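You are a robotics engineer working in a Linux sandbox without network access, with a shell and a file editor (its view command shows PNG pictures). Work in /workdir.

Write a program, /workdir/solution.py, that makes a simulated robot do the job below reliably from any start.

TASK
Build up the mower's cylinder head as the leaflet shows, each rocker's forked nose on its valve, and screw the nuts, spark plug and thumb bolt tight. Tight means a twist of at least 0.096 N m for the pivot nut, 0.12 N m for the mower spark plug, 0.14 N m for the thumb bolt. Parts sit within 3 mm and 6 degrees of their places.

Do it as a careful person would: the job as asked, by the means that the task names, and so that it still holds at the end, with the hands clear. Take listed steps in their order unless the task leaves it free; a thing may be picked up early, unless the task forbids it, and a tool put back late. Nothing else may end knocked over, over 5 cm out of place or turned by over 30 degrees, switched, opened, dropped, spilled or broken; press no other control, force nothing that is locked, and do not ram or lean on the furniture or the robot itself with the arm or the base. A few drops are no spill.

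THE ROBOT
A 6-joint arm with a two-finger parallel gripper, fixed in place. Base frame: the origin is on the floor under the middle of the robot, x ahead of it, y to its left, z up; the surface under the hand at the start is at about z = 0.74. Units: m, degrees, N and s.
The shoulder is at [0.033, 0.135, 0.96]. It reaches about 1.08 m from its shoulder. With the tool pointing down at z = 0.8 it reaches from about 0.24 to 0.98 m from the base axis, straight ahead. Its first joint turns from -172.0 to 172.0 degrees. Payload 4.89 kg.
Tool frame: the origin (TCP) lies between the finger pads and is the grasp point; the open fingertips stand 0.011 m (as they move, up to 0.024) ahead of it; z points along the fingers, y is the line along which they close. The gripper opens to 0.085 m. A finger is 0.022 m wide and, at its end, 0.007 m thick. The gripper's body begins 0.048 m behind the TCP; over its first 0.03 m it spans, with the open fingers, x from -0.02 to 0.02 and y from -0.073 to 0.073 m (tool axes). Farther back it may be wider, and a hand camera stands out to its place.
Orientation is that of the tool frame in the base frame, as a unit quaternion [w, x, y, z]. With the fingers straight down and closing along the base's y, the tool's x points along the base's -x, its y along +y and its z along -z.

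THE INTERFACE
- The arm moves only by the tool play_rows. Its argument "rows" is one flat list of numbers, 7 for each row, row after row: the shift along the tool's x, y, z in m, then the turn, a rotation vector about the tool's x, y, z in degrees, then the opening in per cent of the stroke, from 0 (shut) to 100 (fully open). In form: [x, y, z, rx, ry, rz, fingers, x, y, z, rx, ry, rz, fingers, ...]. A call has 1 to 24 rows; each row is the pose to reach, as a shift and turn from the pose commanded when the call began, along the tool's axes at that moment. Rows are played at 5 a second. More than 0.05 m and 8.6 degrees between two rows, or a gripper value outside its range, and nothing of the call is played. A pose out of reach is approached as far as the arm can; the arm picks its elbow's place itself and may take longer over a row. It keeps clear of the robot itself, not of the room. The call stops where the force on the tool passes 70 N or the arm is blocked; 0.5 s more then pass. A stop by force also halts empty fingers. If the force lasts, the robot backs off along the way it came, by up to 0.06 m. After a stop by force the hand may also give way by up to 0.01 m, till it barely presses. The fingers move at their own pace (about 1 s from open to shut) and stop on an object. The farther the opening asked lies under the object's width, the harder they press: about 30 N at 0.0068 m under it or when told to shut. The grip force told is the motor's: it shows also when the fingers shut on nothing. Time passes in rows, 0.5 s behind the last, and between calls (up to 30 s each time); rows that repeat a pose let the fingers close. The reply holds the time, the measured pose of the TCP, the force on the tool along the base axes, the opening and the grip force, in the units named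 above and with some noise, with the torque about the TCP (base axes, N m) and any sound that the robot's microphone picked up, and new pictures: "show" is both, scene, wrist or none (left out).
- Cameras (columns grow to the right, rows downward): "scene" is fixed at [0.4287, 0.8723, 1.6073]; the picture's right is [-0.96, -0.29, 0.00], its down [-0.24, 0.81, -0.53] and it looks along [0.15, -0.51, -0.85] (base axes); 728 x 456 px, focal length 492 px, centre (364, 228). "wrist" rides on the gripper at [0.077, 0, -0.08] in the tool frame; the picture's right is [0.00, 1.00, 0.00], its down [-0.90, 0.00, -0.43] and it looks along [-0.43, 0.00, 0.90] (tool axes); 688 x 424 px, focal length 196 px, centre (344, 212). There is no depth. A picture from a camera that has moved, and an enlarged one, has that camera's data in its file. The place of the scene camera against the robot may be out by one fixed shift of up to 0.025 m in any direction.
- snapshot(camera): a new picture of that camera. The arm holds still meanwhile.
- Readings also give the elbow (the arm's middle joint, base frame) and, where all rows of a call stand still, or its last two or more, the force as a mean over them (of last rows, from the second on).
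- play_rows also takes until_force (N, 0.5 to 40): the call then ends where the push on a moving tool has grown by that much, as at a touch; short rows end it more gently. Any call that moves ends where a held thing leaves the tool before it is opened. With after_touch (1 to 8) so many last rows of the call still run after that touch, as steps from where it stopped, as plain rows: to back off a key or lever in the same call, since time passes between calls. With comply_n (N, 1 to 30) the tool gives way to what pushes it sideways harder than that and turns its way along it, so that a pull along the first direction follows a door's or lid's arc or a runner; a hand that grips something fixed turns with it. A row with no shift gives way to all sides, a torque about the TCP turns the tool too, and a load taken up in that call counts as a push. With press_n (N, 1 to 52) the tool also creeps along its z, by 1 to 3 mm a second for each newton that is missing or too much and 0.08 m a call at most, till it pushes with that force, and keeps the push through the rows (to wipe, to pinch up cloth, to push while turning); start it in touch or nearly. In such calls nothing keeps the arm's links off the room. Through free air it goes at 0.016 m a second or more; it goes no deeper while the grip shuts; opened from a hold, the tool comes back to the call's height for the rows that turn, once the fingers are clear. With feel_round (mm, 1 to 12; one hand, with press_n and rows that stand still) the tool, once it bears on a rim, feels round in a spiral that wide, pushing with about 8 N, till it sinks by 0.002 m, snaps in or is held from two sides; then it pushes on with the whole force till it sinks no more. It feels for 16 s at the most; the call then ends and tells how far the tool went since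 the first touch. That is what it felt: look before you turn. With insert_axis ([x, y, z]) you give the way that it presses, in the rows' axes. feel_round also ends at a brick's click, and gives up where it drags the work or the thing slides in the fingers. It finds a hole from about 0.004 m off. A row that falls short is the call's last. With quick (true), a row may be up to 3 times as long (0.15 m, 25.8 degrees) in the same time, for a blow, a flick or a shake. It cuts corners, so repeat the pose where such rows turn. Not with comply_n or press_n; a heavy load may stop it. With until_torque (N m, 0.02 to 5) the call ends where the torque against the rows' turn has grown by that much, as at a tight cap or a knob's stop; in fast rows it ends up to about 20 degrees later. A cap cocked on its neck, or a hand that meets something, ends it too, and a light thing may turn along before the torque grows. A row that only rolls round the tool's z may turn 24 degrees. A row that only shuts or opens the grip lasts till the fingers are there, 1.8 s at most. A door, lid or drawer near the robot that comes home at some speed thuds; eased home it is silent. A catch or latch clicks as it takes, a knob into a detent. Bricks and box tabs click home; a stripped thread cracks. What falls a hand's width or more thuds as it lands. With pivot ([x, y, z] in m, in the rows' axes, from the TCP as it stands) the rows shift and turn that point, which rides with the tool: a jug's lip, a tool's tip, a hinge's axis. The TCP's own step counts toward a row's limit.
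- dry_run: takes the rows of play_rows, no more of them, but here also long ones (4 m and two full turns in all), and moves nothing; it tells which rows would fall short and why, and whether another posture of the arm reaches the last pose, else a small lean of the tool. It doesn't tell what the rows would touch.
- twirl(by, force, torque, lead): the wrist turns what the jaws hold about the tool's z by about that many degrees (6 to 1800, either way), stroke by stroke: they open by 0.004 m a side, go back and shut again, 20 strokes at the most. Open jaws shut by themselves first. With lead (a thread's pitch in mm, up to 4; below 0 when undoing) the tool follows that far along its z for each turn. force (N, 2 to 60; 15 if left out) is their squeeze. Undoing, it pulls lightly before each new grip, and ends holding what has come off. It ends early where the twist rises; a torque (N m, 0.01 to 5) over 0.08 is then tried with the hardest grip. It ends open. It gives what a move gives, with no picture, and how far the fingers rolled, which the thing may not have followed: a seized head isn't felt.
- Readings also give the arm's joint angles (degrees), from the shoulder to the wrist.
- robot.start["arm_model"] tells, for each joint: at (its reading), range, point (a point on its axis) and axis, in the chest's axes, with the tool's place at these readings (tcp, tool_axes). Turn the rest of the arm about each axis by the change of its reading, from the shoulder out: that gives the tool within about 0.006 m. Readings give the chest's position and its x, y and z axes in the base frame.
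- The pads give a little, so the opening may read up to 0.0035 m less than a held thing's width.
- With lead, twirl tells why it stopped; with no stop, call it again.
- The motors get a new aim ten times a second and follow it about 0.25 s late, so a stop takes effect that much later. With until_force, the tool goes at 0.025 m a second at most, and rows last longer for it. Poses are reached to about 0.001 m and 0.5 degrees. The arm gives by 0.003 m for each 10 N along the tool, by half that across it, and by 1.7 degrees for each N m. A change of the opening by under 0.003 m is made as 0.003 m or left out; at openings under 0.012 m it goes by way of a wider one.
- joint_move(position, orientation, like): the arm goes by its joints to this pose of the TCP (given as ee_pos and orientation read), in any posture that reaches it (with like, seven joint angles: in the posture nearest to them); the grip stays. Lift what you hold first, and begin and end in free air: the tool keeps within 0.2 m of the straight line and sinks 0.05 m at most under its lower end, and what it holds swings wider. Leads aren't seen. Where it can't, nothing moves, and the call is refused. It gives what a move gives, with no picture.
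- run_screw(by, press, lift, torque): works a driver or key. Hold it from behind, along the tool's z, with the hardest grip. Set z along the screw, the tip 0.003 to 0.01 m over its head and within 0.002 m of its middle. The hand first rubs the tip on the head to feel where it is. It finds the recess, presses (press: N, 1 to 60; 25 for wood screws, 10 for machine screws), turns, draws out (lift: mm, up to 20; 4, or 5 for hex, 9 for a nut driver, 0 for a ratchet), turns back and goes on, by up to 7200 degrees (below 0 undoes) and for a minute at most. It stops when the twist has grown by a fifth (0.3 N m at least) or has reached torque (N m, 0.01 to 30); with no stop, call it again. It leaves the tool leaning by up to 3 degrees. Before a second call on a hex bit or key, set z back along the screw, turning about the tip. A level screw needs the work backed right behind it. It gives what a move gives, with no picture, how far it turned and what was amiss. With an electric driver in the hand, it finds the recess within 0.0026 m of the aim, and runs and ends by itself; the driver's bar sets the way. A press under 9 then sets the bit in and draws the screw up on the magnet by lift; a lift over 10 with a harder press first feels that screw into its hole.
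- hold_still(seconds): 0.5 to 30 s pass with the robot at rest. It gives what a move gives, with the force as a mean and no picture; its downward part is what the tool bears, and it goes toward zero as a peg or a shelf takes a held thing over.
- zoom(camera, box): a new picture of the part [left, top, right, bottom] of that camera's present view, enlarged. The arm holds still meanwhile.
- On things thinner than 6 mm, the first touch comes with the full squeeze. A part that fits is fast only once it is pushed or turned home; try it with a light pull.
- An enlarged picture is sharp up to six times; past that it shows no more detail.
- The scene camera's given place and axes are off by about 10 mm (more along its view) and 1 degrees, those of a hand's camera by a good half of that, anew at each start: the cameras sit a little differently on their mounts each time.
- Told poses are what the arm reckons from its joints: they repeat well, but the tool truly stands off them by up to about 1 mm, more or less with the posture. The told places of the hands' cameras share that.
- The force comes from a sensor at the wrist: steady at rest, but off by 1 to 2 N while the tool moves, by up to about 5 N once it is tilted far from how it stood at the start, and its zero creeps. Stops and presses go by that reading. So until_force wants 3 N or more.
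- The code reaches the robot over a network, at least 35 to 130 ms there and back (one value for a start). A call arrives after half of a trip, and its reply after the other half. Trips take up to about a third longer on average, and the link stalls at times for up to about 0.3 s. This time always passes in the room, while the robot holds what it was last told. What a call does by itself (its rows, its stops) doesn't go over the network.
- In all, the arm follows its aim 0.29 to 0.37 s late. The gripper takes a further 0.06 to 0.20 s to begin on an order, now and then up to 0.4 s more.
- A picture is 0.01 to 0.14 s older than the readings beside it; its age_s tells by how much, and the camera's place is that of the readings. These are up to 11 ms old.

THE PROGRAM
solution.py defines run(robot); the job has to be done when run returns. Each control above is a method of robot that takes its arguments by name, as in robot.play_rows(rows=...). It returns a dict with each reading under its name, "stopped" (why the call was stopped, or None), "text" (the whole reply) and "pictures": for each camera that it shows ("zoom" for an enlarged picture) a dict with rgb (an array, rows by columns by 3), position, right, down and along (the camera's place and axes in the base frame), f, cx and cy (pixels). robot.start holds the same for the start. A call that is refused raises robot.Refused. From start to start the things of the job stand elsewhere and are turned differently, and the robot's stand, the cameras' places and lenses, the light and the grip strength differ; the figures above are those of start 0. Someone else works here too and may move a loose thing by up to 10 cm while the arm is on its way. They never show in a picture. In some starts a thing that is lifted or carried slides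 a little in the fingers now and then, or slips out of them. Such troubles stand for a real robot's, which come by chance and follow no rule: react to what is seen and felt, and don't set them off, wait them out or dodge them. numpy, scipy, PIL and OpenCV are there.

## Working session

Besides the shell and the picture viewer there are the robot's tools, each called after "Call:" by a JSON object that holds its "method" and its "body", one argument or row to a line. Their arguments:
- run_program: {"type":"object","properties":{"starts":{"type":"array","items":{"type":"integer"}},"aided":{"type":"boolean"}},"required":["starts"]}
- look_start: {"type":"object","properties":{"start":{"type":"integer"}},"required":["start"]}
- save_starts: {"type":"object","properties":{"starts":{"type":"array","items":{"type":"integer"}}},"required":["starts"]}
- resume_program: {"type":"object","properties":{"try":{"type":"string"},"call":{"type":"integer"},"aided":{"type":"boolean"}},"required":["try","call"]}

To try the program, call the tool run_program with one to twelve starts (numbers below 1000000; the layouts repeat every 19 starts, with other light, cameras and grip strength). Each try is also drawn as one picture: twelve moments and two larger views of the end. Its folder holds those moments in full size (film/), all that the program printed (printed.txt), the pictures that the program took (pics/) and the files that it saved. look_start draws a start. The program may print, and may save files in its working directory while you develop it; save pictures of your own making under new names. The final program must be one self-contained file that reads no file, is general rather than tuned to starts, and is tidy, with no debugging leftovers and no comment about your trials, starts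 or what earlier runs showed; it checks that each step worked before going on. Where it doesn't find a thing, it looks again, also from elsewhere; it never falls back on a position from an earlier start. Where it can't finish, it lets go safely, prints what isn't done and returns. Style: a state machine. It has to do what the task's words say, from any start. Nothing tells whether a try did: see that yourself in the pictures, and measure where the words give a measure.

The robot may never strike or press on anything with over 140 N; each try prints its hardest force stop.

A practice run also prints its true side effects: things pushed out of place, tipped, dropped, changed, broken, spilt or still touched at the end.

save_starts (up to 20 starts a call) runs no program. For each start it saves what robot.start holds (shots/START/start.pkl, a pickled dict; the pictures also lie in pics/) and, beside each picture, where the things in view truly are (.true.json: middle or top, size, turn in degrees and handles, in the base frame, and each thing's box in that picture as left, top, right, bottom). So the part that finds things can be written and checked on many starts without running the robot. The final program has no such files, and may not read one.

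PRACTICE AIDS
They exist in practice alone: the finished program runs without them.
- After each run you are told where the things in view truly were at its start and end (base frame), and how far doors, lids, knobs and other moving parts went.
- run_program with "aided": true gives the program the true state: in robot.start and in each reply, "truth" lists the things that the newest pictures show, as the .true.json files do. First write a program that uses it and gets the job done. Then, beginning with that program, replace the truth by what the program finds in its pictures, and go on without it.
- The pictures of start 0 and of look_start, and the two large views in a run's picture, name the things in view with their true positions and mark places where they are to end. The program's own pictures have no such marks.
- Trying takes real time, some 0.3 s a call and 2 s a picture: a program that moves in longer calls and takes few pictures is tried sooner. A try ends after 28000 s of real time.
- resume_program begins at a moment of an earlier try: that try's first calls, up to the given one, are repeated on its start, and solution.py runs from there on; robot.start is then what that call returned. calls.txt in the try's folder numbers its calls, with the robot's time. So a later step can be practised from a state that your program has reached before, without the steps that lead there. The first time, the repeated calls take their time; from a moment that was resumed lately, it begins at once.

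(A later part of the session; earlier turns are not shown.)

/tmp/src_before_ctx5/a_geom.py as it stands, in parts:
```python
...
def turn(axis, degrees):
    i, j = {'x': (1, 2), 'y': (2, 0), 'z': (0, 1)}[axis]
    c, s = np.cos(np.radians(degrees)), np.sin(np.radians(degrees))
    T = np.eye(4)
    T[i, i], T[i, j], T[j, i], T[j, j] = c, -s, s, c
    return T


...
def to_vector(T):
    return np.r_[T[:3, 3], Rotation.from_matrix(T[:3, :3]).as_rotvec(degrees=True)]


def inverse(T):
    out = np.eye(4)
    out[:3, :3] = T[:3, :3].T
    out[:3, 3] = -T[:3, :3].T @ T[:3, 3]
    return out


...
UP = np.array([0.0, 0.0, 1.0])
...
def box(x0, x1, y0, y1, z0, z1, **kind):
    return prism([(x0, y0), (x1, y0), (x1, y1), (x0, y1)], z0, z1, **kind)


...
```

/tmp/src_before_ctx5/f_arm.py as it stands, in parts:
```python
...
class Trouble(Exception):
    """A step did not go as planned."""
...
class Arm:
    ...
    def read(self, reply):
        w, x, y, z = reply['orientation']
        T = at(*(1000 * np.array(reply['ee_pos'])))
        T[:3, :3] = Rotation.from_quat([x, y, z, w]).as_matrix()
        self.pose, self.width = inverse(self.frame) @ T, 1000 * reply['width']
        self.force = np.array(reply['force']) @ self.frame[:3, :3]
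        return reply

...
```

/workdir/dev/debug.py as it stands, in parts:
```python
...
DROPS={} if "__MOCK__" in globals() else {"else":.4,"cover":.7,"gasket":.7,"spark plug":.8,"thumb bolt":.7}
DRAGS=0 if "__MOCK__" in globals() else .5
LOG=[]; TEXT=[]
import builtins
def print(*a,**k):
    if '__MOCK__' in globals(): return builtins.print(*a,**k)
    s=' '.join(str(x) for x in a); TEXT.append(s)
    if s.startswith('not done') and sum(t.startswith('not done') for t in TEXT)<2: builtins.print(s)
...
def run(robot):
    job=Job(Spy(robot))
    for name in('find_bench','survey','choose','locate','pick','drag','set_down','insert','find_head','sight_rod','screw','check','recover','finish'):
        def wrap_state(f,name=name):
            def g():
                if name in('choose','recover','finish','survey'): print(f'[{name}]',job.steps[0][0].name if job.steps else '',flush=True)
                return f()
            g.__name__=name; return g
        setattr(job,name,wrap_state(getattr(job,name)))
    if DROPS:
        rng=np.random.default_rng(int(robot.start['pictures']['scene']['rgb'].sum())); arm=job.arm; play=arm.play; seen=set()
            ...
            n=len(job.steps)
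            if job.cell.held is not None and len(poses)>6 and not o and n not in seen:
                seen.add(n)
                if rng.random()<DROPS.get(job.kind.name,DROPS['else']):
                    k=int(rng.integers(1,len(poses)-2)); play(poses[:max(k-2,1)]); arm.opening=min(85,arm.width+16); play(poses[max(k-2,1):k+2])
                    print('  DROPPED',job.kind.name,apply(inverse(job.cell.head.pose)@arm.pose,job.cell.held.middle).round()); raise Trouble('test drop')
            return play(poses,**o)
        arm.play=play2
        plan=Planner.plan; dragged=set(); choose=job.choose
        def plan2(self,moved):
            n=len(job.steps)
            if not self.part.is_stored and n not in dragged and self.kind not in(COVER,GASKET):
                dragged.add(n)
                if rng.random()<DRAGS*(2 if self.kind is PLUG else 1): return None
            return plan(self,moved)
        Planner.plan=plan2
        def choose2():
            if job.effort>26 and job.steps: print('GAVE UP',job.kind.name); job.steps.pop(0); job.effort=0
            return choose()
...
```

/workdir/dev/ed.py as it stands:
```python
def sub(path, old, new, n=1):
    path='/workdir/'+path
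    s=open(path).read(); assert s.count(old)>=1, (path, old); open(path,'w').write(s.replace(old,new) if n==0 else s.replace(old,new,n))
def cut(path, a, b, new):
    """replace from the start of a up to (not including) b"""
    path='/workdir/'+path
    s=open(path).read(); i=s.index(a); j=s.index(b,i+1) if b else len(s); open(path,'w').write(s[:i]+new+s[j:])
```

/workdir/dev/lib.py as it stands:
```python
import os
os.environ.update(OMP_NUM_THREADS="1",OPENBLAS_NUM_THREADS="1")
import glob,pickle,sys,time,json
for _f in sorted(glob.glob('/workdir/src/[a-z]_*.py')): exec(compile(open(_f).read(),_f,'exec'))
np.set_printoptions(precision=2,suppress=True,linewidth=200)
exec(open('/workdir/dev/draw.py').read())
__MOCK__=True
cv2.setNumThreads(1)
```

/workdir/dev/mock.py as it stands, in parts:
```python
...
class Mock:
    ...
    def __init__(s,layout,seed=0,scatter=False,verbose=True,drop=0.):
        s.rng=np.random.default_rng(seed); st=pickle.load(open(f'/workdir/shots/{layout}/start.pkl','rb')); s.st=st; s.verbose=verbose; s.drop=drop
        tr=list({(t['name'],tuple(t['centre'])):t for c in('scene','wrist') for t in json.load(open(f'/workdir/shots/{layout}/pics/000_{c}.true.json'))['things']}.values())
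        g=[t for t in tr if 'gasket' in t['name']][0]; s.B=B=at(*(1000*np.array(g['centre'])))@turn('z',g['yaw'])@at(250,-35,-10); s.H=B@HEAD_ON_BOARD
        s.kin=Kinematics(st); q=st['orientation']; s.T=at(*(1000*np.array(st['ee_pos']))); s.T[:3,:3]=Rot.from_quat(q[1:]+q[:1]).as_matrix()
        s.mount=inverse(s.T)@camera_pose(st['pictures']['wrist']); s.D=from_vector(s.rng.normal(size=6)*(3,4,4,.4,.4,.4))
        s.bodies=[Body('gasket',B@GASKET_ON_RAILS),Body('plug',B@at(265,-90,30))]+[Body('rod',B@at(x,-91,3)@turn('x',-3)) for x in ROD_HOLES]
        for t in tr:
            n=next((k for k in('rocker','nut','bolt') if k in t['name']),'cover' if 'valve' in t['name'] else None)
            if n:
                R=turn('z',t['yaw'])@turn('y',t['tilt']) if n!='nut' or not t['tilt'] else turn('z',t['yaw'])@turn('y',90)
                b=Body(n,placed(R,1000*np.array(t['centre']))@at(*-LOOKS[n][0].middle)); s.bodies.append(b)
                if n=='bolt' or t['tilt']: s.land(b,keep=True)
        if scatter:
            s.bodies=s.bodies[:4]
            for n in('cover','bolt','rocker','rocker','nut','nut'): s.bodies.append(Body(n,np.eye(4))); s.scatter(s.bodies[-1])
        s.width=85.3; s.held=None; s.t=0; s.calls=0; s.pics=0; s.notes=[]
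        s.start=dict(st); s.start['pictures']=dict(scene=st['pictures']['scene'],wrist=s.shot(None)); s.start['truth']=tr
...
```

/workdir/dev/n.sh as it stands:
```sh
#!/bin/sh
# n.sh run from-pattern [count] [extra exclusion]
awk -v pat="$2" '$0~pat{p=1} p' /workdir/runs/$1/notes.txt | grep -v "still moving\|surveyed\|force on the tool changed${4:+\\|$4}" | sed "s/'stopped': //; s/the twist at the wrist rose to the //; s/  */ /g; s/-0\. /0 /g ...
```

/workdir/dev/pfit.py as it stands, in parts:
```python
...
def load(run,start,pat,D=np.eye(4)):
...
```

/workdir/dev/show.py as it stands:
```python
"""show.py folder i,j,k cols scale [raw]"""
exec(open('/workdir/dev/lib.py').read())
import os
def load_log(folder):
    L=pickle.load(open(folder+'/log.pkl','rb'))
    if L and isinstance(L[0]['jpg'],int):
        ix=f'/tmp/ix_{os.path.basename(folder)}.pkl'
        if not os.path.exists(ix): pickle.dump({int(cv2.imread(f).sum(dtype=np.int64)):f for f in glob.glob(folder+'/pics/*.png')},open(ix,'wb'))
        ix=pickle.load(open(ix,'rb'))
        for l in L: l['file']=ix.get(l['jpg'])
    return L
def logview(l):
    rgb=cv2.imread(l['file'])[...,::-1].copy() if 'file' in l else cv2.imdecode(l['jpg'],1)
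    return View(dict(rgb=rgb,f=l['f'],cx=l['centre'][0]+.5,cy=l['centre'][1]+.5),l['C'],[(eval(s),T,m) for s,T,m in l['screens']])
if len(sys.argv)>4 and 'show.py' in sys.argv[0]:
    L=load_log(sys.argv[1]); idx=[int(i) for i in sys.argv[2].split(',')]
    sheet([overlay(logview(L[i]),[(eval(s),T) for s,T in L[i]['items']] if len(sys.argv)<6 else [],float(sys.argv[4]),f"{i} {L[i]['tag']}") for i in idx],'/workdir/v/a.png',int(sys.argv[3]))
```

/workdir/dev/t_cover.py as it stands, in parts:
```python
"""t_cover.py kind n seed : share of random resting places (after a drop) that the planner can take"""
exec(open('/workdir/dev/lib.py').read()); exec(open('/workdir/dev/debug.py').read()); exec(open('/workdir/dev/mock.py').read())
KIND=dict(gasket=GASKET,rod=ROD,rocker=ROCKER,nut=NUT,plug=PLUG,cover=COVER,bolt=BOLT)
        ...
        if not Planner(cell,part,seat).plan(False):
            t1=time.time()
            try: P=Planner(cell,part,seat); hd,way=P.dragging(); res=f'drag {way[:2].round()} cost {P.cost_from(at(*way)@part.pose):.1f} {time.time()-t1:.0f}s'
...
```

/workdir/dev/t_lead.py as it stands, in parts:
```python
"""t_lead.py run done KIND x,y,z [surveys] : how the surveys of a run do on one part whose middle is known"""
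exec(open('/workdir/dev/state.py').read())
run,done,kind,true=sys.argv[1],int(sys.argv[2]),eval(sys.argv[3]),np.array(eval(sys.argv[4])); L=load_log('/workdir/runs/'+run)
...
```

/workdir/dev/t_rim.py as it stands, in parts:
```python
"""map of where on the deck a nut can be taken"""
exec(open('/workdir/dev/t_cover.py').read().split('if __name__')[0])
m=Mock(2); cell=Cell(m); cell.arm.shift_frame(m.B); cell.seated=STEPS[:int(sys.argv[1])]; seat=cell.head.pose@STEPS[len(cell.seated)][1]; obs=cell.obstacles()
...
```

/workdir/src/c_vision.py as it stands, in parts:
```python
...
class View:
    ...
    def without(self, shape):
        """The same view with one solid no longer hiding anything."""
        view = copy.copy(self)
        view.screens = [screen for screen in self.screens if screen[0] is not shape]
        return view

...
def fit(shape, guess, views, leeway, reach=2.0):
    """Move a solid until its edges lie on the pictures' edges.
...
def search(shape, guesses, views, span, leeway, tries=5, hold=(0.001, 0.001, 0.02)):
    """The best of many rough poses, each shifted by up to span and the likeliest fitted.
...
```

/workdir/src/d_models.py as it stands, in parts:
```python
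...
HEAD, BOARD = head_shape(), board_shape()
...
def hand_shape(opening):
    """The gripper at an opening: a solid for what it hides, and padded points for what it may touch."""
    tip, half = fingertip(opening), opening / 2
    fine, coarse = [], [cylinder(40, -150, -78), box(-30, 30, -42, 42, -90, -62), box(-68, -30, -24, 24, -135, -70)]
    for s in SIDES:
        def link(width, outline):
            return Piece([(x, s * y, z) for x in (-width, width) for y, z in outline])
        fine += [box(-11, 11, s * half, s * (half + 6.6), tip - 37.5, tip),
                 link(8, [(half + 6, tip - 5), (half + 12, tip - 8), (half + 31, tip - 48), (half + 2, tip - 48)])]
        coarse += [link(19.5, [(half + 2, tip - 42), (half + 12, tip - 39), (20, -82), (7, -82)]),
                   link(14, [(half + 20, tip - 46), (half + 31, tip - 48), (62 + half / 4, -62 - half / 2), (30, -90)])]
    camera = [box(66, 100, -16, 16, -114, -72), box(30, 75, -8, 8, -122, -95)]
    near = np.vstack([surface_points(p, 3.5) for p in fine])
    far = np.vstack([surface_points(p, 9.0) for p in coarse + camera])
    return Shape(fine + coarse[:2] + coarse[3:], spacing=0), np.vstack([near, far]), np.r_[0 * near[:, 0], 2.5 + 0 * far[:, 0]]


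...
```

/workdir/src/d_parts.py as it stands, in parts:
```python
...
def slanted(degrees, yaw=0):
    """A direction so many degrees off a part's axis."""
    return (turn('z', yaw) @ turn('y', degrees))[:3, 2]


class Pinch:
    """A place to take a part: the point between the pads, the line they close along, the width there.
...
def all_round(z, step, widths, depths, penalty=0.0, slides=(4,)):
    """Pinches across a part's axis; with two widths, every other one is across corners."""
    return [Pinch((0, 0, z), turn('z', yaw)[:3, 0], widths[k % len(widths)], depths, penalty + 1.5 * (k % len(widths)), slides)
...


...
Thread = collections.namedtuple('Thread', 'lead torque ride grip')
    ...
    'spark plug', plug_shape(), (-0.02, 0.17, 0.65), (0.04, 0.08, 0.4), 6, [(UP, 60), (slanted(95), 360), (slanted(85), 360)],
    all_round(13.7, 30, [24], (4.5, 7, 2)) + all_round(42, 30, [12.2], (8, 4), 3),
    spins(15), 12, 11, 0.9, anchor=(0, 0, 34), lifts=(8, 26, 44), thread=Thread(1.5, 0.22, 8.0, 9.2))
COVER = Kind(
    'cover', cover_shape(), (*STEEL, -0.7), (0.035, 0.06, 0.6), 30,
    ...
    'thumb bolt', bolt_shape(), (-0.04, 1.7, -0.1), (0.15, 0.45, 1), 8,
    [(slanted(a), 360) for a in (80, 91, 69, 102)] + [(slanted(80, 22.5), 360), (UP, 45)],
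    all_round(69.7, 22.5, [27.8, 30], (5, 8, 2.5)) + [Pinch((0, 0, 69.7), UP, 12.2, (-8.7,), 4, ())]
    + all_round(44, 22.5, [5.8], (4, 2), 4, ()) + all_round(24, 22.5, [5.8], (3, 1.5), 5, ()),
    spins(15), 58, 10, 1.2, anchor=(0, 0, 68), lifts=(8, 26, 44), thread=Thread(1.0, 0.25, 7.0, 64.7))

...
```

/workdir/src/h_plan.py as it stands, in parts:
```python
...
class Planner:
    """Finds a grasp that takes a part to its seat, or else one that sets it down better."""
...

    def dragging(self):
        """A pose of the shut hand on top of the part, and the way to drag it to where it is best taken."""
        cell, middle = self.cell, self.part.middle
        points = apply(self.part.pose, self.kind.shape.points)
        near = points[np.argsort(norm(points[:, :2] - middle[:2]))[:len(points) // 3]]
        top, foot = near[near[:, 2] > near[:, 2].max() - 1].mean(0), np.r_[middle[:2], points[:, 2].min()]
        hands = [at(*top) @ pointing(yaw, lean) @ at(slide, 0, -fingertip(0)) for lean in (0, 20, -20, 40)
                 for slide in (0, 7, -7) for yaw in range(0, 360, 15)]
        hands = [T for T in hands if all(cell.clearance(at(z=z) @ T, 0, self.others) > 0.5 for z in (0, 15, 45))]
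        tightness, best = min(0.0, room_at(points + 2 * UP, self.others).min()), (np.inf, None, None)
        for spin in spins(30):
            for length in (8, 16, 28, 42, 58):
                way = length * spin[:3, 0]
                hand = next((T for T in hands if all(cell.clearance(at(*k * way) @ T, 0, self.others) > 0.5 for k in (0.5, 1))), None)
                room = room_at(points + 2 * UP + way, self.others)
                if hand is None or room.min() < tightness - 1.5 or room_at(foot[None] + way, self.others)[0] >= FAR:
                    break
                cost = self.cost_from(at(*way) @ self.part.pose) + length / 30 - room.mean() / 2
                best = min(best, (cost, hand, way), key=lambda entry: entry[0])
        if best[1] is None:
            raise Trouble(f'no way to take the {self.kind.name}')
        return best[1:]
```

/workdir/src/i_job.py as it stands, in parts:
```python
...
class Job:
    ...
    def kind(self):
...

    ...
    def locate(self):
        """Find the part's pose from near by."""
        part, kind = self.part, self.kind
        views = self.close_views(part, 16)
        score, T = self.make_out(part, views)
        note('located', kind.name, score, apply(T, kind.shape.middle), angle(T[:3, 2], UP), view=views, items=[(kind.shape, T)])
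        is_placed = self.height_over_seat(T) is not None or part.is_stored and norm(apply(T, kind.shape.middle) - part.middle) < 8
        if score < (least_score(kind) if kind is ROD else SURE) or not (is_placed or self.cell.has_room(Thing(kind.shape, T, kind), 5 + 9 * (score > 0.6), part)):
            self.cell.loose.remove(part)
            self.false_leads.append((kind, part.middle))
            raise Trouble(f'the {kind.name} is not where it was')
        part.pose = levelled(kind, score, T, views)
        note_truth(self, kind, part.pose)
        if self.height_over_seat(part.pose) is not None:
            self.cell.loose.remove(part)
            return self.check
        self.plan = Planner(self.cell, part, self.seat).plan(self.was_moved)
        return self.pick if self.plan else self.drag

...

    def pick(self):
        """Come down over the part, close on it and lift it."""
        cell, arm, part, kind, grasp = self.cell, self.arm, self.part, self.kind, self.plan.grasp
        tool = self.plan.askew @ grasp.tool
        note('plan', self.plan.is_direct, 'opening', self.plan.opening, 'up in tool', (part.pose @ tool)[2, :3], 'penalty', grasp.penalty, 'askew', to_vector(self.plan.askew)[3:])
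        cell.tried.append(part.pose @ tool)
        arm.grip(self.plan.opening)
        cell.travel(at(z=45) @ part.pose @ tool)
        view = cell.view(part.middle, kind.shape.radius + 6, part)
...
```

```bash
cd /workdir; python3 - <<'EOF'
import glob,re,numpy as np
for f in sorted(glob.glob('runs/017*/notes.txt')):
    L=open(f).read().split('\n'); vec=lambda l:np.array(re.search(r'\[([^\]]*)\]',l).group(1).split(),float)
    for i,l in enumerate(L):
        if '. drag ' in l:
            b=next(x for x in L[i::-1] if 'located' in x); a=next(x for x in L[i:] if 'located' in x)
            print(b.split('located ')[1][:9].ljust(10),vec(l)[:2].round(),'moved',(vec(a)-vec(b))[:2].round(),'tilt',b.split(']')[1].split()[0],'touch',l.split(']')[1].split()[0])
EOF
sh dev/n.sh 017_start109 'DROPPED spark' 32 'survey #\|truth - mine'; echo ...; sh dev/n.sh 017_start109 'DROPPED cover' 40 'survey #\|truth - mine'
```

```text
rocker 0.  [ -0. -16.] moved [-1. -0.] tilt 0.32 touch -0.14
nut 0.73   [-14. -24.] moved [-0. -1.] tilt 0.31 touch 0.25
spark plu  [ -8. -14.] moved [ -7. -11.] tilt 90.13 touch -1.48
thumb bol  [ 14. -24.] moved [1. 0.] tilt 79.97 touch 6.98
rocker 0.  [ 7. -4.] moved [ 1. -0.] tilt 1.94 touch -0.86
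nut 0.75   [-7.  4.] moved [ 0. -0.] tilt 0.81 touch -0.26
rocker 0.  [-8.  0.] moved [-0.  0.] tilt 1.2 touch -0.45
rocker 0.  [ 24. -14.] moved [ 0. -0.] tilt 0.11 touch 3.99
nut 0.64   [-21. -36.] moved [-0.  1.] tilt 0.61 touch -0.4
nut 0.6 [  [-8.  0.] moved [-0. -0.] tilt 0.92 touch -0.16
spark plu  [-8.  0.] moved [-0. -0.] tilt 0.18 touch 0.66
push rod   [8. 0.] moved [1. 3.] tilt 89.99 touch 0.3
rocker 0.  [7. 4.] moved [0. 0.] tilt 0.26 touch -0.17
rocker 0.  [-24. -14.] moved [-1. -1.] tilt 0.4 touch -0.22
spark plu  [28.  0.] moved [-0.  0.] tilt 89.91 touch -1.65
thumb bol  [ -0. -16.] moved [ -2. -13.] tilt 92.12 touch -1.05
 DROPPED spark plug [256. -92. 119.]
insert: test drop
[recover] spark plug
[survey] spark plug
 . in store spark plug 0.17 [-2.91 2.93 -20.94]
[choose] spark plug
 . located spark plug 0.57 [268.81 -178.36 -1.72] 90.13 #123
 . drag [-8. -13.86 0. ] -1.48 [-0.4 -0.6 5. ] 0.0
 . dragged [-6.99 -13.22 -1.28] [2.2 3. 4.8]
 . located spark plug 0.64 [261.73 -189.78 -1.1 ] 90.24 #125
 . plan True opening 31 up in tool [0.8 0 -0.61] penalty 0.0 askew [0. 0. 0.]
 . last look 0.68 [0.1 -0.29 -0.04 0. 0. 0. ] #127
 . gripped 23.9 24 short 0.42
 . hold 0.6 [-0.58 0.07 0.26] [-0.72 0.06 -0.03] 0.6 [-0.67 0.03 0.19] [-0.97 0.06 0.22] #128
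 . hold 0.62 [-0.05 -0.34 0.08] [-0.2 -0.05 0.15] 0.64 [0.04 -0.82 0.18] [-0.35 -0.05 0.27] #129
 . head 0.68 [-0.29 0.29 0.11 0 0.02 0.04] #130
 . lowered 5.29 ride 8.0 [0.17 -0.38] [0.1 -1.3 0.5]
 . hold 0.66 [-0.03 -0.22 0.06] [-0.07 -0.03 0.14] 0.66 [0.02 -0.04 0.11] [-0.16 -0.02 0.25] #131
 . now at [0.36 0.41 5.33] 0.13
 . check spark plug 0.59 [0.03 -0.31 5.56 -0.45 -0.08 15.89] 5.56 #132
 . twirl {None, 'time': 1329.8, 'fingers rolled': 1040.0, 'strokes': 7}
 . twirl {'torque asked for', 'time': 1379.6, 'fingers rolled': 460.0, 'strokes': 5}
 . check spark plug 0.17 [1.74 -1.51 0.75 0.96 0.9 22.29] None #134
 . located spark plug 0.52 [58.63 10.35 102.04] 0.87 #136
locate: the spark plug is not where it was
[recover] spark plug
[survey] spark plug
 . in store spark plug 0.19 [-4.16 1.57 -21.92]
[choose] spark plug
 . located spark plug 0.13 [114.35 168.36 61.82] 91.41 #149
locate: the spark plug is not where it was
[recover] spark plug
...
 DROPPED cover [53. 14. 182.]
insert: test drop
[recover] cover
 . check cover 0.18 [1.75 -1.82 0.31 -0.46 -1.77 -1.1 ] None #166
[survey] cover
[choose] cover
 . located cover 0.71 [84.08 42.91 96.78] 39.53 #179
 . plan True opening 58 up in tool [0.28 0.51 -0.81] penalty 0.0 askew [0. 0. 0.]
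 . last look 0.75 [0.53 0.68 0.08 -0.01 0.02 -0.03] #181
 . gripped 44.1 44 short -0.45
 . hold 0.74 [0.49 -0.29 -0.36] [-0.24 0.03 0.31] 0.75 [0.85 -0.13 -0.43] [-0.29 0.02 0.55] #182
 . hold 0.79 [-0.24 0.45 -0.06] [-0.09 -0.04 0.19] 0.79 [-0.32 0.48 -0.07] [-0.11 -0.03 0.26] #183
 . head 0.24 [1.01 0.09 -0.01 0 0. -0.04] #184
find_head: the cylinder head is not to be seen
[recover] cover
 ! t 1748.3 stopped in row 14: the held thing left the tool; the commanded pose is now the measured one {}
set_down: the arm was stopped on its way
[recover] cover
[survey] cover
[choose] cover
 . located cover 0.28 [221.52 -7.56 10.23] 107.11 #196
locate: the cover is not where it was
[recover] cover
[survey] cover
[choose] cover
 . located cover 0.22 [71.62 -231.48 66.67] 85.64 #209
locate: the cover is not where it was
[recover] cover
[survey] cover
[choose] cover
 . located cover 0.29 [-189.79 192.12 47.36] 82.52 #222
locate: the cover is not where it was
[recover] cover
[survey] cover
GAVE UP cover
[choose] thumb bolt
 . located thumb bolt 0.53 [321.44 -138.5 9.62] 79.97 #235
 . drag [14. -24.25 0. ] 6.98 [0.4 -0.4 4. ] -1.0
 . dragged [14. -23.69 4.88] [0 0.7 -0.7]
 . located thumb bolt 0.5 [322.58 -138.22 8.13] 78.67 #237
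```

```bash
cd /workdir && timeout 200 python3 dev/show.py runs/017_start109 132,133,134,135,184,185 2 0.7; sh dev/n.sh 017_start109 'twirl.*1379' 3; grep -n "find head" runs/017_start109/notes.txt; grep -n " head " runs/017_start109/notes.txt | cut -c1-100 | tail -5
```

```text
 . twirl {'torque asked for', 'time': 1379.6, 'fingers rolled': 460.0, 'strokes': 5}
 . truth - mine [-1.5 -4.8 1.1] tilt 0 1 yaw -10
 . check spark plug 0.17 [1.74 -1.51 0.75 0.96 0.9 22.29] None #134
361:  . head survey #264
373:  . head survey #278
379:  . head survey #291
391:  . head survey #305
397:  . head survey #318
```

View /workdir/v/a.png

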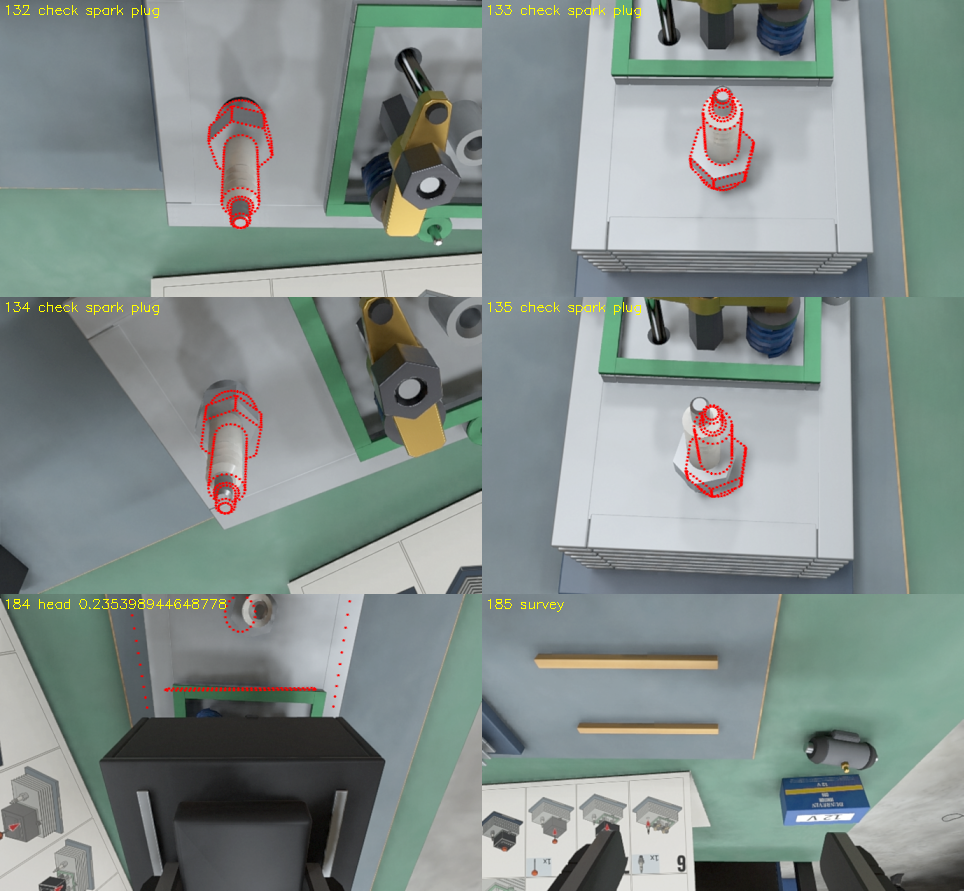

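```bash
cd /workdir && grep -n "calibration\|\. head [0-9]\|find head\|twirl\|done\|DROP\|\. check" runs/017_start109/notes.txt | sed 's/  */ /g' | cut -c1-130 | head -60; grep -n -B1 "check spark" runs/017_start109/notes.txt | head -8 | cut -c1-120; cat runs/017_start109/printed.txt | head; ls runs/017_start109
```

```text
1: . calibration 0.09 5 [-0.08 -1.19 2.76 -0.11 -0.2 -0.34] #0
18: DROPPED gasket [-74. 13. 157.]
22: . check gasket 0.0 [-0.85 0.1 -0.52 -0.16 0.67 0.01] None #13
44: . head 0.7 [-0.08 -0.23 0.23 -0. 0.01 0. ] #31
50: . check gasket 0.69 [-0.17 -0.55 0.86 -0.45 1.71 -0.14] 0.86 #33
51:done: gasket
62: . head 0.69 [-0.05 -0.17 -0.06 -0.01 0.02 0.01] #40
69: . check push rod 0.6 [ 0.13 0.03 0. 0.12 -0.57 0.05] 0.0 #42
70:done: push rod
81: . head 0.78 [ 0.1 -0.18 -0.09 -0.01 0.01 -0.01] #49
88: . check push rod 0.58 [-0.09 -0.05 0. -0.19 0.39 0.06] 0.0 #51
89:done: push rod
100: . head 0.75 [ 0.13 0.12 0.26 0. 0.01 -0.03] #58
107: . check rocker 0.67 [-0.07 0.54 -0.15 0.21 -1.15 0.15] -0.15 #60
108:done: rocker
124: . head 0.78 [-0.07 -0.01 -0.04 0. -0.01 0.01] #69
131: . check rocker 0.64 [-0.15 0.29 0.22 -0.8 -0.24 0.17] 0.22 #71
132:done: rocker
142: DROPPED nut [ -0. -125. 82.]
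162: . head 0.72 [ 0.01 0.11 -0.19 0.02 0.01 -0.01] #93
167: . twirl {'stopped': None, 'time': 687.5, 'fingers rolled': 1050.0, 'strokes': 7}
168: . twirl {'stopped': None, 'time': 753.0, 'fingers rolled': 900.0, 'strokes': 6}
169: . twirl {'stopped': 'the twist at the wrist rose to the torque asked for', 'time': 791.6, 'fingers rolled': 280.0, 'strokes':
171: . check nut 0.57 [-0.11 -0.11 0.64 -0.77 -1.03 51.48] 0.64 #95
172:done: nut
188: . head 0.77 [ 0.24 -0.02 0.02 0.01 -0.01 -0.01] #104
194: . twirl {'stopped': None, 'time': 934.3, 'fingers rolled': 1060.0, 'strokes': 7}
195: . twirl {'stopped': None, 'time': 995.9, 'fingers rolled': 900.0, 'strokes': 6}
196: . twirl {'stopped': 'the twist at the wrist rose to the torque asked for', 'time': 1034.4, 'fingers rolled': 280.0, 'strokes'
198: . check nut 0.59 [-0.2 -0.06 0.59 -0.66 -0.79 52.53] 0.59 #106
199:done: nut
208: DROPPED spark plug [256. -92. 119.]
233: . head 0.68 [-0.29 0.29 0.11 -0. 0.02 0.04] #130
240: . check spark plug 0.59 [ 0.03 -0.31 5.56 -0.45 -0.08 15.89] 5.56 #132
241: . twirl {'stopped': None, 'time': 1329.8, 'fingers rolled': 1040.0, 'strokes': 7}
242: . twirl {'stopped': 'the twist at the wrist rose to the torque asked for', 'time': 1379.6, 'fingers rolled': 460.0, 'strokes'
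244: . check spark plug 0.17 [ 1.74 -1.51 0.75 0.96 0.9 22.29] None #134
275: DROPPED cover [ 53. 14. 182.]
279: . check cover 0.18 [ 1.75 -1.82 0.31 -0.46 -1.77 -1.1 ] None #166
295: . head 0.24 [ 1.01 0.09 -0.01 -0. 0. -0.04] #184
358: . check thumb bolt 0.15 [-0.65 -2.04 0.2 -0.62 -0.68 49.57] None #254
376: . check thumb bolt 0.13 [-2.08 -2.28 2.11 -0.35 -0.09 1.28] None #281
394: . check thumb bolt 0.13 [-1.92 0.05 -0.49 0.18 -0.09 1.87] None #308
239-  .     truth - mine [-0.4 -0.1  1.1] tilt 0 0 yaw -1
240:  . check spark plug 0.59 [ 0.03 -0.31  5.56 -0.45 -0.08 15.89] 5.56 #132
--
243-  .     truth - mine [-1.5 -4.8  1.1] tilt 0 1 yaw -10
244:  . check spark plug 0.17 [ 1.74 -1.51  0.75  0.96  0.9  22.29] None #134
calls.txt
film
film.png
log.pkl
notes.txt
pics
printed.txt
solution.py
```

```bash
cd /workdir && cat > /tmp/g.py <<'EOF'
exec(open('/workdir/dev/state.py').read())
L=load_log('/workdir/runs/017_start109')
def base(l):
    j=json.load(open(l['file'].replace('.png','.json'))); return j
j=base(L[132]); print({k:v for k,v in j.items() if k!='things'})
print([os.path.basename(f) for f in glob.glob(L[132]['file'][:-4]+'*')])
for i in (130,132,133,134,135,136,137,166,184,254,308):
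    l=L[i]; H=[T for s,T,_ in L[132]['screens'] if s=='HEAD'][0]; v=logview(l).without(HEAD)
    sc,T=search(HEAD,[H@turn('z',a) for a in range(-8,9,2)],[v],12,(5,5,.1,.05,.05,3))
    f=l['file'].replace('.png','.true.json'); tr=[(t['name'][-6:],t['centre'],t['yaw']) for t in json.load(open(f))['things'] if 'head' in t['name'] or 'board' in t['name']] if os.path.exists(f) else ''
    print(i,round(sc,2),to_vector(inverse(H)@T).round(1),tr)
EOF
timeout 200 python3 /tmp/g.py; grep -n "twirl" runs/017_start109/calls.txt | tail -3 | cut -c1-300
```

```text
{'position': [0.7186, 0.2312, 1.022], 'right': [-0.0019, 1.0, -0.0006], 'down': [0.7635, 0.0018, 0.6458], 'along': [0.6458, 0.0007, -0.7635], 'f': 762.7, 'cx': 339.0, 'cy': 309.8, 'age_s': 0.029}
['602_zoom.png', '602_zoom.json']
130 0.68 [-0.3  0.3  0.1 -0.   0.   0. ] 
132 0.67 [-0.3  0.1 -0.  -0.   0.  -0. ] 
133 0.73 [-1.   0.1  0.   0.  -0.  -0. ] 
134 0.56 [ 2.1 -3.1 -0.1 -0.   0.  -2.5] 
135 0.6 [ 1.1 -2.9 -0.   0.  -0.  -2.5] 
136 0.61 [ 1.1 -2.8  0.1  0.  -0.  -2.5] 
137 0.58 [ 2.2 -3.  -0.  -0.   0.  -2.5] 
166 0.62 [ 2.3 -3.  -0.  -0.   0.  -2.6] 
184 0.6 [ 2.3 -3.1  0.   0.  -0.  -2.3] 
254 0.55 [ 1.7 -3.   0.1  0.  -0.  -2.6] 
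308 0.6 [-0.5  0.4 -0.   0.  -0.  -0.4] 
439:439 1034.4 s twirl
559:559 1329.8 s twirl
564:564 1379.6 s twirl
```

```bash
cd /workdir && cat > /tmp/g.py <<'EOF'
exec(open('/workdir/dev/state.py').read())
L=load_log('/workdir/runs/017_start109')
B=[i for i,l in enumerate(L) if l['tag'].startswith('survey')]; B=[B[k:k+8] for k in range(0,len(B),8)]
B0=[T for s,T,_ in L[132]['screens'] if s=='BOARD'][0]; H=[T for s,T,_ in L[132]['screens'] if s=='HEAD'][0]
for idx in B[3:]:
    vs=[logview(L[i]) for i in idx]
    sc,T=max((fit(BOARD,B0@turn('z',a),[v.without(BOARD) for v in vs],(5,5,.02,.002,.002,3),6) for a in(-2.5,0)),key=lambda e:e[0])
    s2,U=max((fit(HEAD,H@turn('z',a),[v.without(HEAD) for v in vs],(5,5,.02,.002,.002,3),6) for a in(-2.5,0)),key=lambda e:e[0])
    print(idx[0],L[idx[0]]['file'][-12:-9],'board',round(sc,2),to_vector(inverse(B0)@T)[[0,1,5]].round(1),'head',round(s2,2),to_vector(inverse(H)@U)[[0,1,5]].round(1))
EOF
timeout 300 python3 /tmp/g.py; sh dev/n.sh 017_start109 'GAVE UP cover' 60 'survey #' | tail -52 | cut -c1-120; sed -n 552,566p runs/017_start109/calls.txt
```

```text
112 524 board 0.81 [-0. -0.  0.] head 0.69 [-0.1 -0.1 -0. ]
138 637 board 0.8 [ 0.3  0.4 -0. ] head 0.66 [ 2.4 -3.1 -2.5]
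151 677 board 0.81 [ 0.  0. -0.] head 0.62 [ 2.  -3.2 -2.5]
168 737 board 0.78 [-0.3  0.2  0. ] head 0.55 [ 1.3 -3.1 -2.5]
185 789 board 0.79 [-0.   0.1 -0. ] head 0.61 [ 1.9 -3.1 -2.5]
198 823 board 0.78 [ 0.1  0.4 -0. ] head 0.66 [ 2.4 -3.  -2.5]
211 859 board 0.81 [-0.1  0.1  0. ] head 0.62 [ 1.9 -3.3 -2.5]
224 894 board 0.79 [-0.3  0.2  0. ] head 0.64 [ 1.7 -3.2 -2.5]
243 973 board 0.83 [-0.1  0.1  0. ] head 0.63 [ 1.8 -3.3 -2.5]
256 002 board 0.78 [0.2 0.4 0. ] head 0.66 [ 2.3 -3.  -2.5]
270 043 board 0.81 [-0.1  0.1 -0. ] head 0.62 [ 1.8 -3.2 -2.5]
283 071 board 0.8 [-0.3  0.2  0. ] head 0.65 [ 1.6 -3.1 -2.5]
297 113 board 0.79 [-0. -0.  0.] head 0.62 [-0.5  0.4 -0.3]
310 141 board 0.8 [0.2 0.5 0. ] head 0.7 [ 0.1  0.4 -0.4]
GAVE UP cover
[choose] thumb bolt
 . located thumb bolt 0.53 [321.44 -138.5 9.62] 79.97 #235
 . truth - mine [0.6 -0.5 -0.6] tilt 80 80 yaw 72
 . drag [14. -24.25 0. ] 6.98 [0.4 -0.4 4. ] -1.0
 . dragged [14. -23.69 4.88] [0 0.7 -0.7]
 . located thumb bolt 0.5 [322.58 -138.22 8.13] 78.67 #237
 . truth - mine [-0.6 -0.8 0.9] tilt 80 79 yaw 73
 . plan False opening 26.2 up in tool [0.28 -0.2 -0.94] penalty 4.0 askew [0. 0. 0.]
 . last look 0.52 [-0.11 -0.54 0.64 -0.42 -0.01 -0.08] #239
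 . gripped 12.2 12.2 short -0.15
 . hold 0.48 [-0.19 -0.28 0.19] [0.09 0.16 0.13] 0.68 [-2.47 -0.84 0.76] [-0.42 0.55 -1. ] #240
 . truth - mine [0.3 -0.4 0.3] tilt 81 81 yaw 72
 . set down 28.5 up in tool [0.26 0. -0.97] up in part [0.99 0. 0.16]
 . located thumb bolt 0.59 [334.94 -30.38 -25.14] 1.16 #241
locate: the thumb bolt is not where it was
[recover] thumb bolt
[survey] thumb bolt
[choose] thumb bolt
 . truth - mine [367.3 -45. -91.3] tilt 180 1 yaw -123
 . check thumb bolt 0.15 [-0.65 -2.04 0.2 -0.62 -0.68 49.57] None #254
[survey] thumb bolt
[choose] thumb bolt
 . located thumb bolt 0.67 [335.3 -29.96 37.74] 179.94 #267
 . truth - mine [-0.3 0 0.2] tilt 180 180 yaw -112
 . plan False opening 41.8 up in tool [0. 0 -1.] penalty 0.0 askew [0. 0. 0.]
 . last look 0.71 [-0.03 -0.79 0.03 0 0 -0.08] #269
pick: the fingers met something 3 mm too early
[recover] thumb bolt
[survey] thumb bolt
[choose] thumb bolt
 . truth - mine [368.1 -44.8 -93.2] tilt 180 0 yaw -75
 . check thumb bolt 0.13 [-2.08 -2.28 2.11 -0.35 -0.09 1.28] None #281
[survey] thumb bolt
[choose] thumb bolt
 . located thumb bolt 0.74 [335.47 -29.49 37.95] 179.79 #294
 . truth - mine [-0.4 -0.5 0. ] tilt 180 180 yaw -67
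 . plan False opening 41.8 up in tool [0 0 -1.] penalty 0.0 askew [0. 0. 0.]
 . last look 0.74 [0.19 0.23 0.02 0 0 0.02] #296
pick: the fingers met something 3 mm too early
[recover] thumb bolt
[survey] thumb bolt
[choose] thumb bolt
 . truth - mine [368.6 -46.6 -90.5] tilt 180 0 yaw -75
 . check thumb bolt 0.13 [-1.92 0.05 -0.49 0.18 -0.09 1.87] None #308
[survey] thumb bolt
GAVE UP thumb bolt
[choose] 
[finish] 
552 1256.3 s play_rows
553 1260.3 s play_rows
554 1261.3 s play_rows
555 1262.4 s play_rows
556 1263.5 s play_rows
557 1264.5 s play_rows
558 1266.4 s play_rows
559 1329.8 s twirl
560 1330.8 s play_rows
561 1331.9 s play_rows
562 1332.9 s play_rows
563 1334.0 s play_rows
564 1379.6 s twirl
565 1380.4 s play_rows
566 1381.7 s play_rows
```

```bash
cd /workdir
cat > /tmp/e4.py <<'EOF'
exec(open('/workdir/dev/ed.py').read())
H='src/h_plan.py'; J='src/i_job.py'; P='src/d_parts.py'
s=open('/workdir/'+H).read(); open('/workdir/dev/old_drag.txt','w').write(s[s.index('    def dragging'):]); open('/workdir/'+H,'w').write(s[:s.index('\n    def dragging')])
cut(J,"        return self.pick if self.plan else self.drag","    def pick(self):","""        if self.plan is None:
            raise Trouble(f'no way to take the {kind.name}')
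        return self.pick

""")
sub(P,"all_round(42, 30, [12.2], (8, 4), 3),","all_round(42, 30, [12.2], (8, 4), 3)\n    + [Pinch((0, 0, 24), UP, 72, (7, 4), 6)],")
sub(P,"all_round(24, 22.5, [5.8], (3, 1.5), 5, ()),","all_round(24, 22.5, [5.8], (3, 1.5), 5, ())\n    + [Pinch((0, 0, 37.9), UP, 75.8, (5, 3), 7)],")
sub(P,"[(slanted(80, 22.5), 360), (UP, 45)],","[(slanted(80, 22.5), 360), (UP, 45), (-UP, 45)],")
sub(P,"lifts=(8, 26, 44), thread=Thread(1.0,","lifts=(8, 26, 44),\n    righting=[(slanted(80, yaw), 12, 0) for yaw in range(0, 360, 15)], thread=Thread(1.0,")
sub('src/d_models.py',"box(-68, -30, -24, 24, -135, -70)]","box(-68, -30, -24, 24, -135, -70),\n                        box(-12, 12, -10, 10, -70, -50)]")
sub('dev/debug.py',"'pick','drag',","'pick',")
cut('dev/debug.py',"        plan=Planner.plan;","        def choose2","        choose=job.choose\n")
sub('dev/debug.py','\nDRAGS=0 if "__MOCK__" in globals() else .5','')
cut('dev/t_cover.py',"            t1=time.time()","            near=","            res=''\n")
EOF
python3 /tmp/e4.py; sh mk.sh; grep -n "coarse" src/d_models.py; printf '%s\n' plug bolt | xargs -P2 -I{} timeout 500 python3 dev/t_cover.py {} 120 1; timeout 100 python3 dev/show.py runs/017_start109 196,197,241,242 2 0.7 raw
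```

```text
121:    fine, coarse = [], [cylinder(40, -150, -78), box(-30, 30, -42, 42, -90, -62), box(-68, -30, -24, 24, -135, -70),
128:        coarse += [link(19.5, [(half + 2, tip - 42), (half + 12, tip - 39), (20, -82), (7, -82)]),
132:    far = np.vstack([surface_points(p, 9.0) for p in coarse + camera])
133:    return Shape(fine + coarse[:2] + coarse[3:], spacing=0), np.vstack([near, far]), np.r_[0 * near[:, 0], 2.5 + 0 * far[:, 0]]
plug 4 of 120 146s
   1:L9 h[174,-42,10] 98 [(0,cover),(3,head)] 
   11:L17 h[153,-70,10] 98 [(0,cover),(0,head)] 
   70:L6 h[158,-31,10] 98 [(1,head)] 
   74:L13 h[198,-88,10] 98 [(3,fix),(4,cover)] 
bolt 0 of 120 153s
   
```

View /workdir/v/a.png

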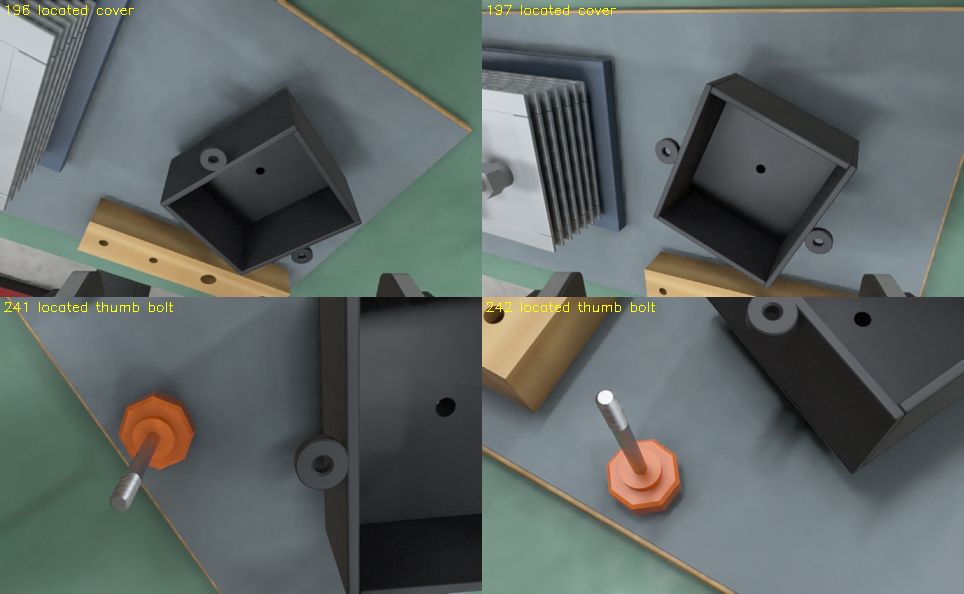

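```bash
cd /workdir && sed -n 88,200p src/a_geom.py; sed -n 116,134p src/d_models.py
```

```text
# ---------------------------------------------------------------- solids made of convex pieces

class Piece:
    """A convex body.  The side edges of a round one show only as its outline."""

    def __init__(self, corners, is_round=False, drawn=True):
        self.corners = np.asarray(corners, float)
        self.is_round, self.drawn = is_round, drawn
        self.hull = ConvexHull(self.corners)
        _, first = np.unique(np.round(self.hull.equations, 4) + 0.0, axis=0, return_index=True)
        self.planes = self.hull.equations[first]

    def moved(self, T):
        return Piece(apply(T, self.corners), self.is_round, self.drawn)

    def edges(self):
        hull = self.hull
        for i, (triangle, neighbours) in enumerate(zip(hull.simplices, hull.neighbors)):
            for k, j in enumerate(neighbours):
                n1, n2 = hull.equations[i, :3], hull.equations[j, :3]
                if i < j and n1 @ n2 < 0.9995:
                    a, b = self.corners[np.delete(triangle, k)]
                    yield a, b, n1, n2, self.is_round and n1 @ n2 > 0.9


def ring(radius, sides=24, x=0.0, y=0.0, phase=0.0):
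    t = np.radians(phase + np.arange(sides) * 360 / sides)
    return np.c_[x + radius * np.cos(t), y + radius * np.sin(t)]


def prism(outline, z0, z1, **kind):
    return Piece([(x, y, z) for x, y in outline for z in (z0, z1)], **kind)


def box(x0, x1, y0, y1, z0, z1, **kind):
    return prism([(x0, y0), (x1, y0), (x1, y1), (x0, y1)], z0, z1, **kind)


def lathed(*profile, x=0.0, y=0.0, **kind):
    """A round body, from its radius at each of some heights."""
    sides = 24 if max(profile)[0] > 4.5 else 16
    return Piece([(*p, z) for radius, z in profile for p in ring(radius, sides, x, y)], is_round=True, **kind)


def cylinder(radius, z0, z1, x=0.0, y=0.0, **kind):
    return lathed((radius, z0), (radius, z1), x=x, y=y, **kind)


def hole(radius, z, x=0.0, y=0.0, facing=1):
    """The rim of a hole in a level face, as a mark."""
    return [(*p, z) for p in ring(radius, 20, x, y)], (0, 0, facing)


class Shape:
    """Convex pieces and flat marks, with sample points along every edge that can show."""

    def __init__(self, pieces, marks=(), spacing=2.0):
        self.pieces = pieces
        self.planes = np.vstack([p.planes for p in pieces])
        self.first_plane = np.cumsum([0] + [len(p.planes) for p in pieces[:-1]])
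        self.corners = np.vstack([p.corners for p in pieces])
        self.low, self.high = self.corners.min(0), self.corners.max(0)
        self.middle, self.radius = (self.low + self.high) / 2, norm(self.high - self.low) / 2
        if spacing:
            self.sample_edges(marks, spacing)

    def sample_edges(self, marks, spacing):
        edges = [e for p in self.pieces if p.drawn for e in p.edges()]
        for outline, normal in marks:
            outline, normal = np.array(outline, float), np.array(normal, float)
            edges += [(a, b, normal, normal, False) for a, b in zip(outline, np.roll(outline, 1, 0))]
        rows = []
        for a, b, n1, n2, smooth in edges:
            length = norm(b - a)
            n = int(np.clip(round(length / spacing), 1, 30))
            rows += [np.r_[a + (b - a) * (k + 0.5) / n, (b - a) / length, n1, n2, smooth] for k in range(n)]
        rows = np.array(rows)
        p, n1, n2 = rows[:, :3], rows[:, 6:9], rows[:, 9:12]
        across = 0.15 * unit(n1 - n2)
        seam = np.minimum(self.distance(p + across), self.distance(p - across)) < -0.02
        concave = self.distance(p + 0.15 * (n1 + n2)) < -0.02
        rows = rows[(~seam | concave) & (self.distance(p) > -0.05)]
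        self.points, self.tangents = rows[:, :3], rows[:, 3:6]
        self.normals, self.smooth = (rows[:, 6:9], rows[:, 9:12]), rows[:, 12] > 0

    def distance(self, points):
        """A lower bound of the distance from each point to the solid; below zero inside."""
        height = points @ self.planes[:, :3].T + self.planes[:, 3]
        return np.maximum.reduceat(height, self.first_plane, axis=1).min(1)

    def hides(self, points, eye, grown=0.0):
        """Whether the solid, grown by a margin, lies between each point and the eye."""
        way = eye - points
        near = norm(np.cross(self.middle - eye, unit(way))) < self.radius + 2 * abs(grown)
        start = points[near] + 0.4 * unit(way[near])
        height = (start @ self.planes[:, :3].T + self.planes[:, 3] - grown).astype(np.float32)
        rate = (way[near] @ self.planes[:, :3].T).astype(np.float32)
        rate[rate == 0] = 1e-9
        t = -height / rate
        enter = np.maximum.reduceat(np.where(rate < 0, t, 0), self.first_plane, axis=1)
        leave = np.minimum.reduceat(np.where(rate > 0, t, 1), self.first_plane, axis=1)
        near[near] = (np.maximum(enter, 0) < np.minimum(leave, 1)).any(1)
        return near

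    def showing(self, eye):
        """Indices of the edge samples that show from eye."""
        way = eye - self.points
        front1, front2 = [(way * n).sum(1) > 0 for n in self.normals]
        index = np.flatnonzero(np.where(self.smooth, front1 != front2, front1 | front2))
        return index[~self.hides(self.points[index], eye, -0.03)]

@functools.lru_cache(None)
def hand_shape(opening):
    """The gripper at an opening: a solid for what it hides, and padded points for what it may touch."""
    tip, half = fingertip(opening), opening / 2
    fine, coarse = [], [cylinder(40, -150, -78), box(-30, 30, -42, 42, -90, -62), box(-68, -30, -24, 24, -135, -70),
                        box(-12, 12, -10, 10, -70, -50)]
    for s in SIDES:
        def link(width, outline):
            return Piece([(x, s * y, z) for x in (-width, width) for y, z in outline])
        fine += [box(-11, 11, s * half, s * (half + 6.6), tip - 37.5, tip),
                 link(8, [(half + 6, tip - 5), (half + 12, tip - 8), (half + 31, tip - 48), (half + 2, tip - 48)])]
        coarse += [link(19.5, [(half + 2, tip - 42), (half + 12, tip - 39), (20, -82), (7, -82)]),
                   link(14, [(half + 20, tip - 46), (half + 31, tip - 48), (62 + half / 4, -62 - half / 2), (30, -90)])]
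    camera = [box(66, 100, -16, 16, -114, -72), box(30, 75, -8, 8, -122, -95)]
    near = np.vstack([surface_points(p, 3.5) for p in fine])
    far = np.vstack([surface_points(p, 9.0) for p in coarse + camera])
    return Shape(fine + coarse[:2] + coarse[3:], spacing=0), np.vstack([near, far]), np.r_[0 * near[:, 0], 2.5 + 0 * far[:, 0]]
```

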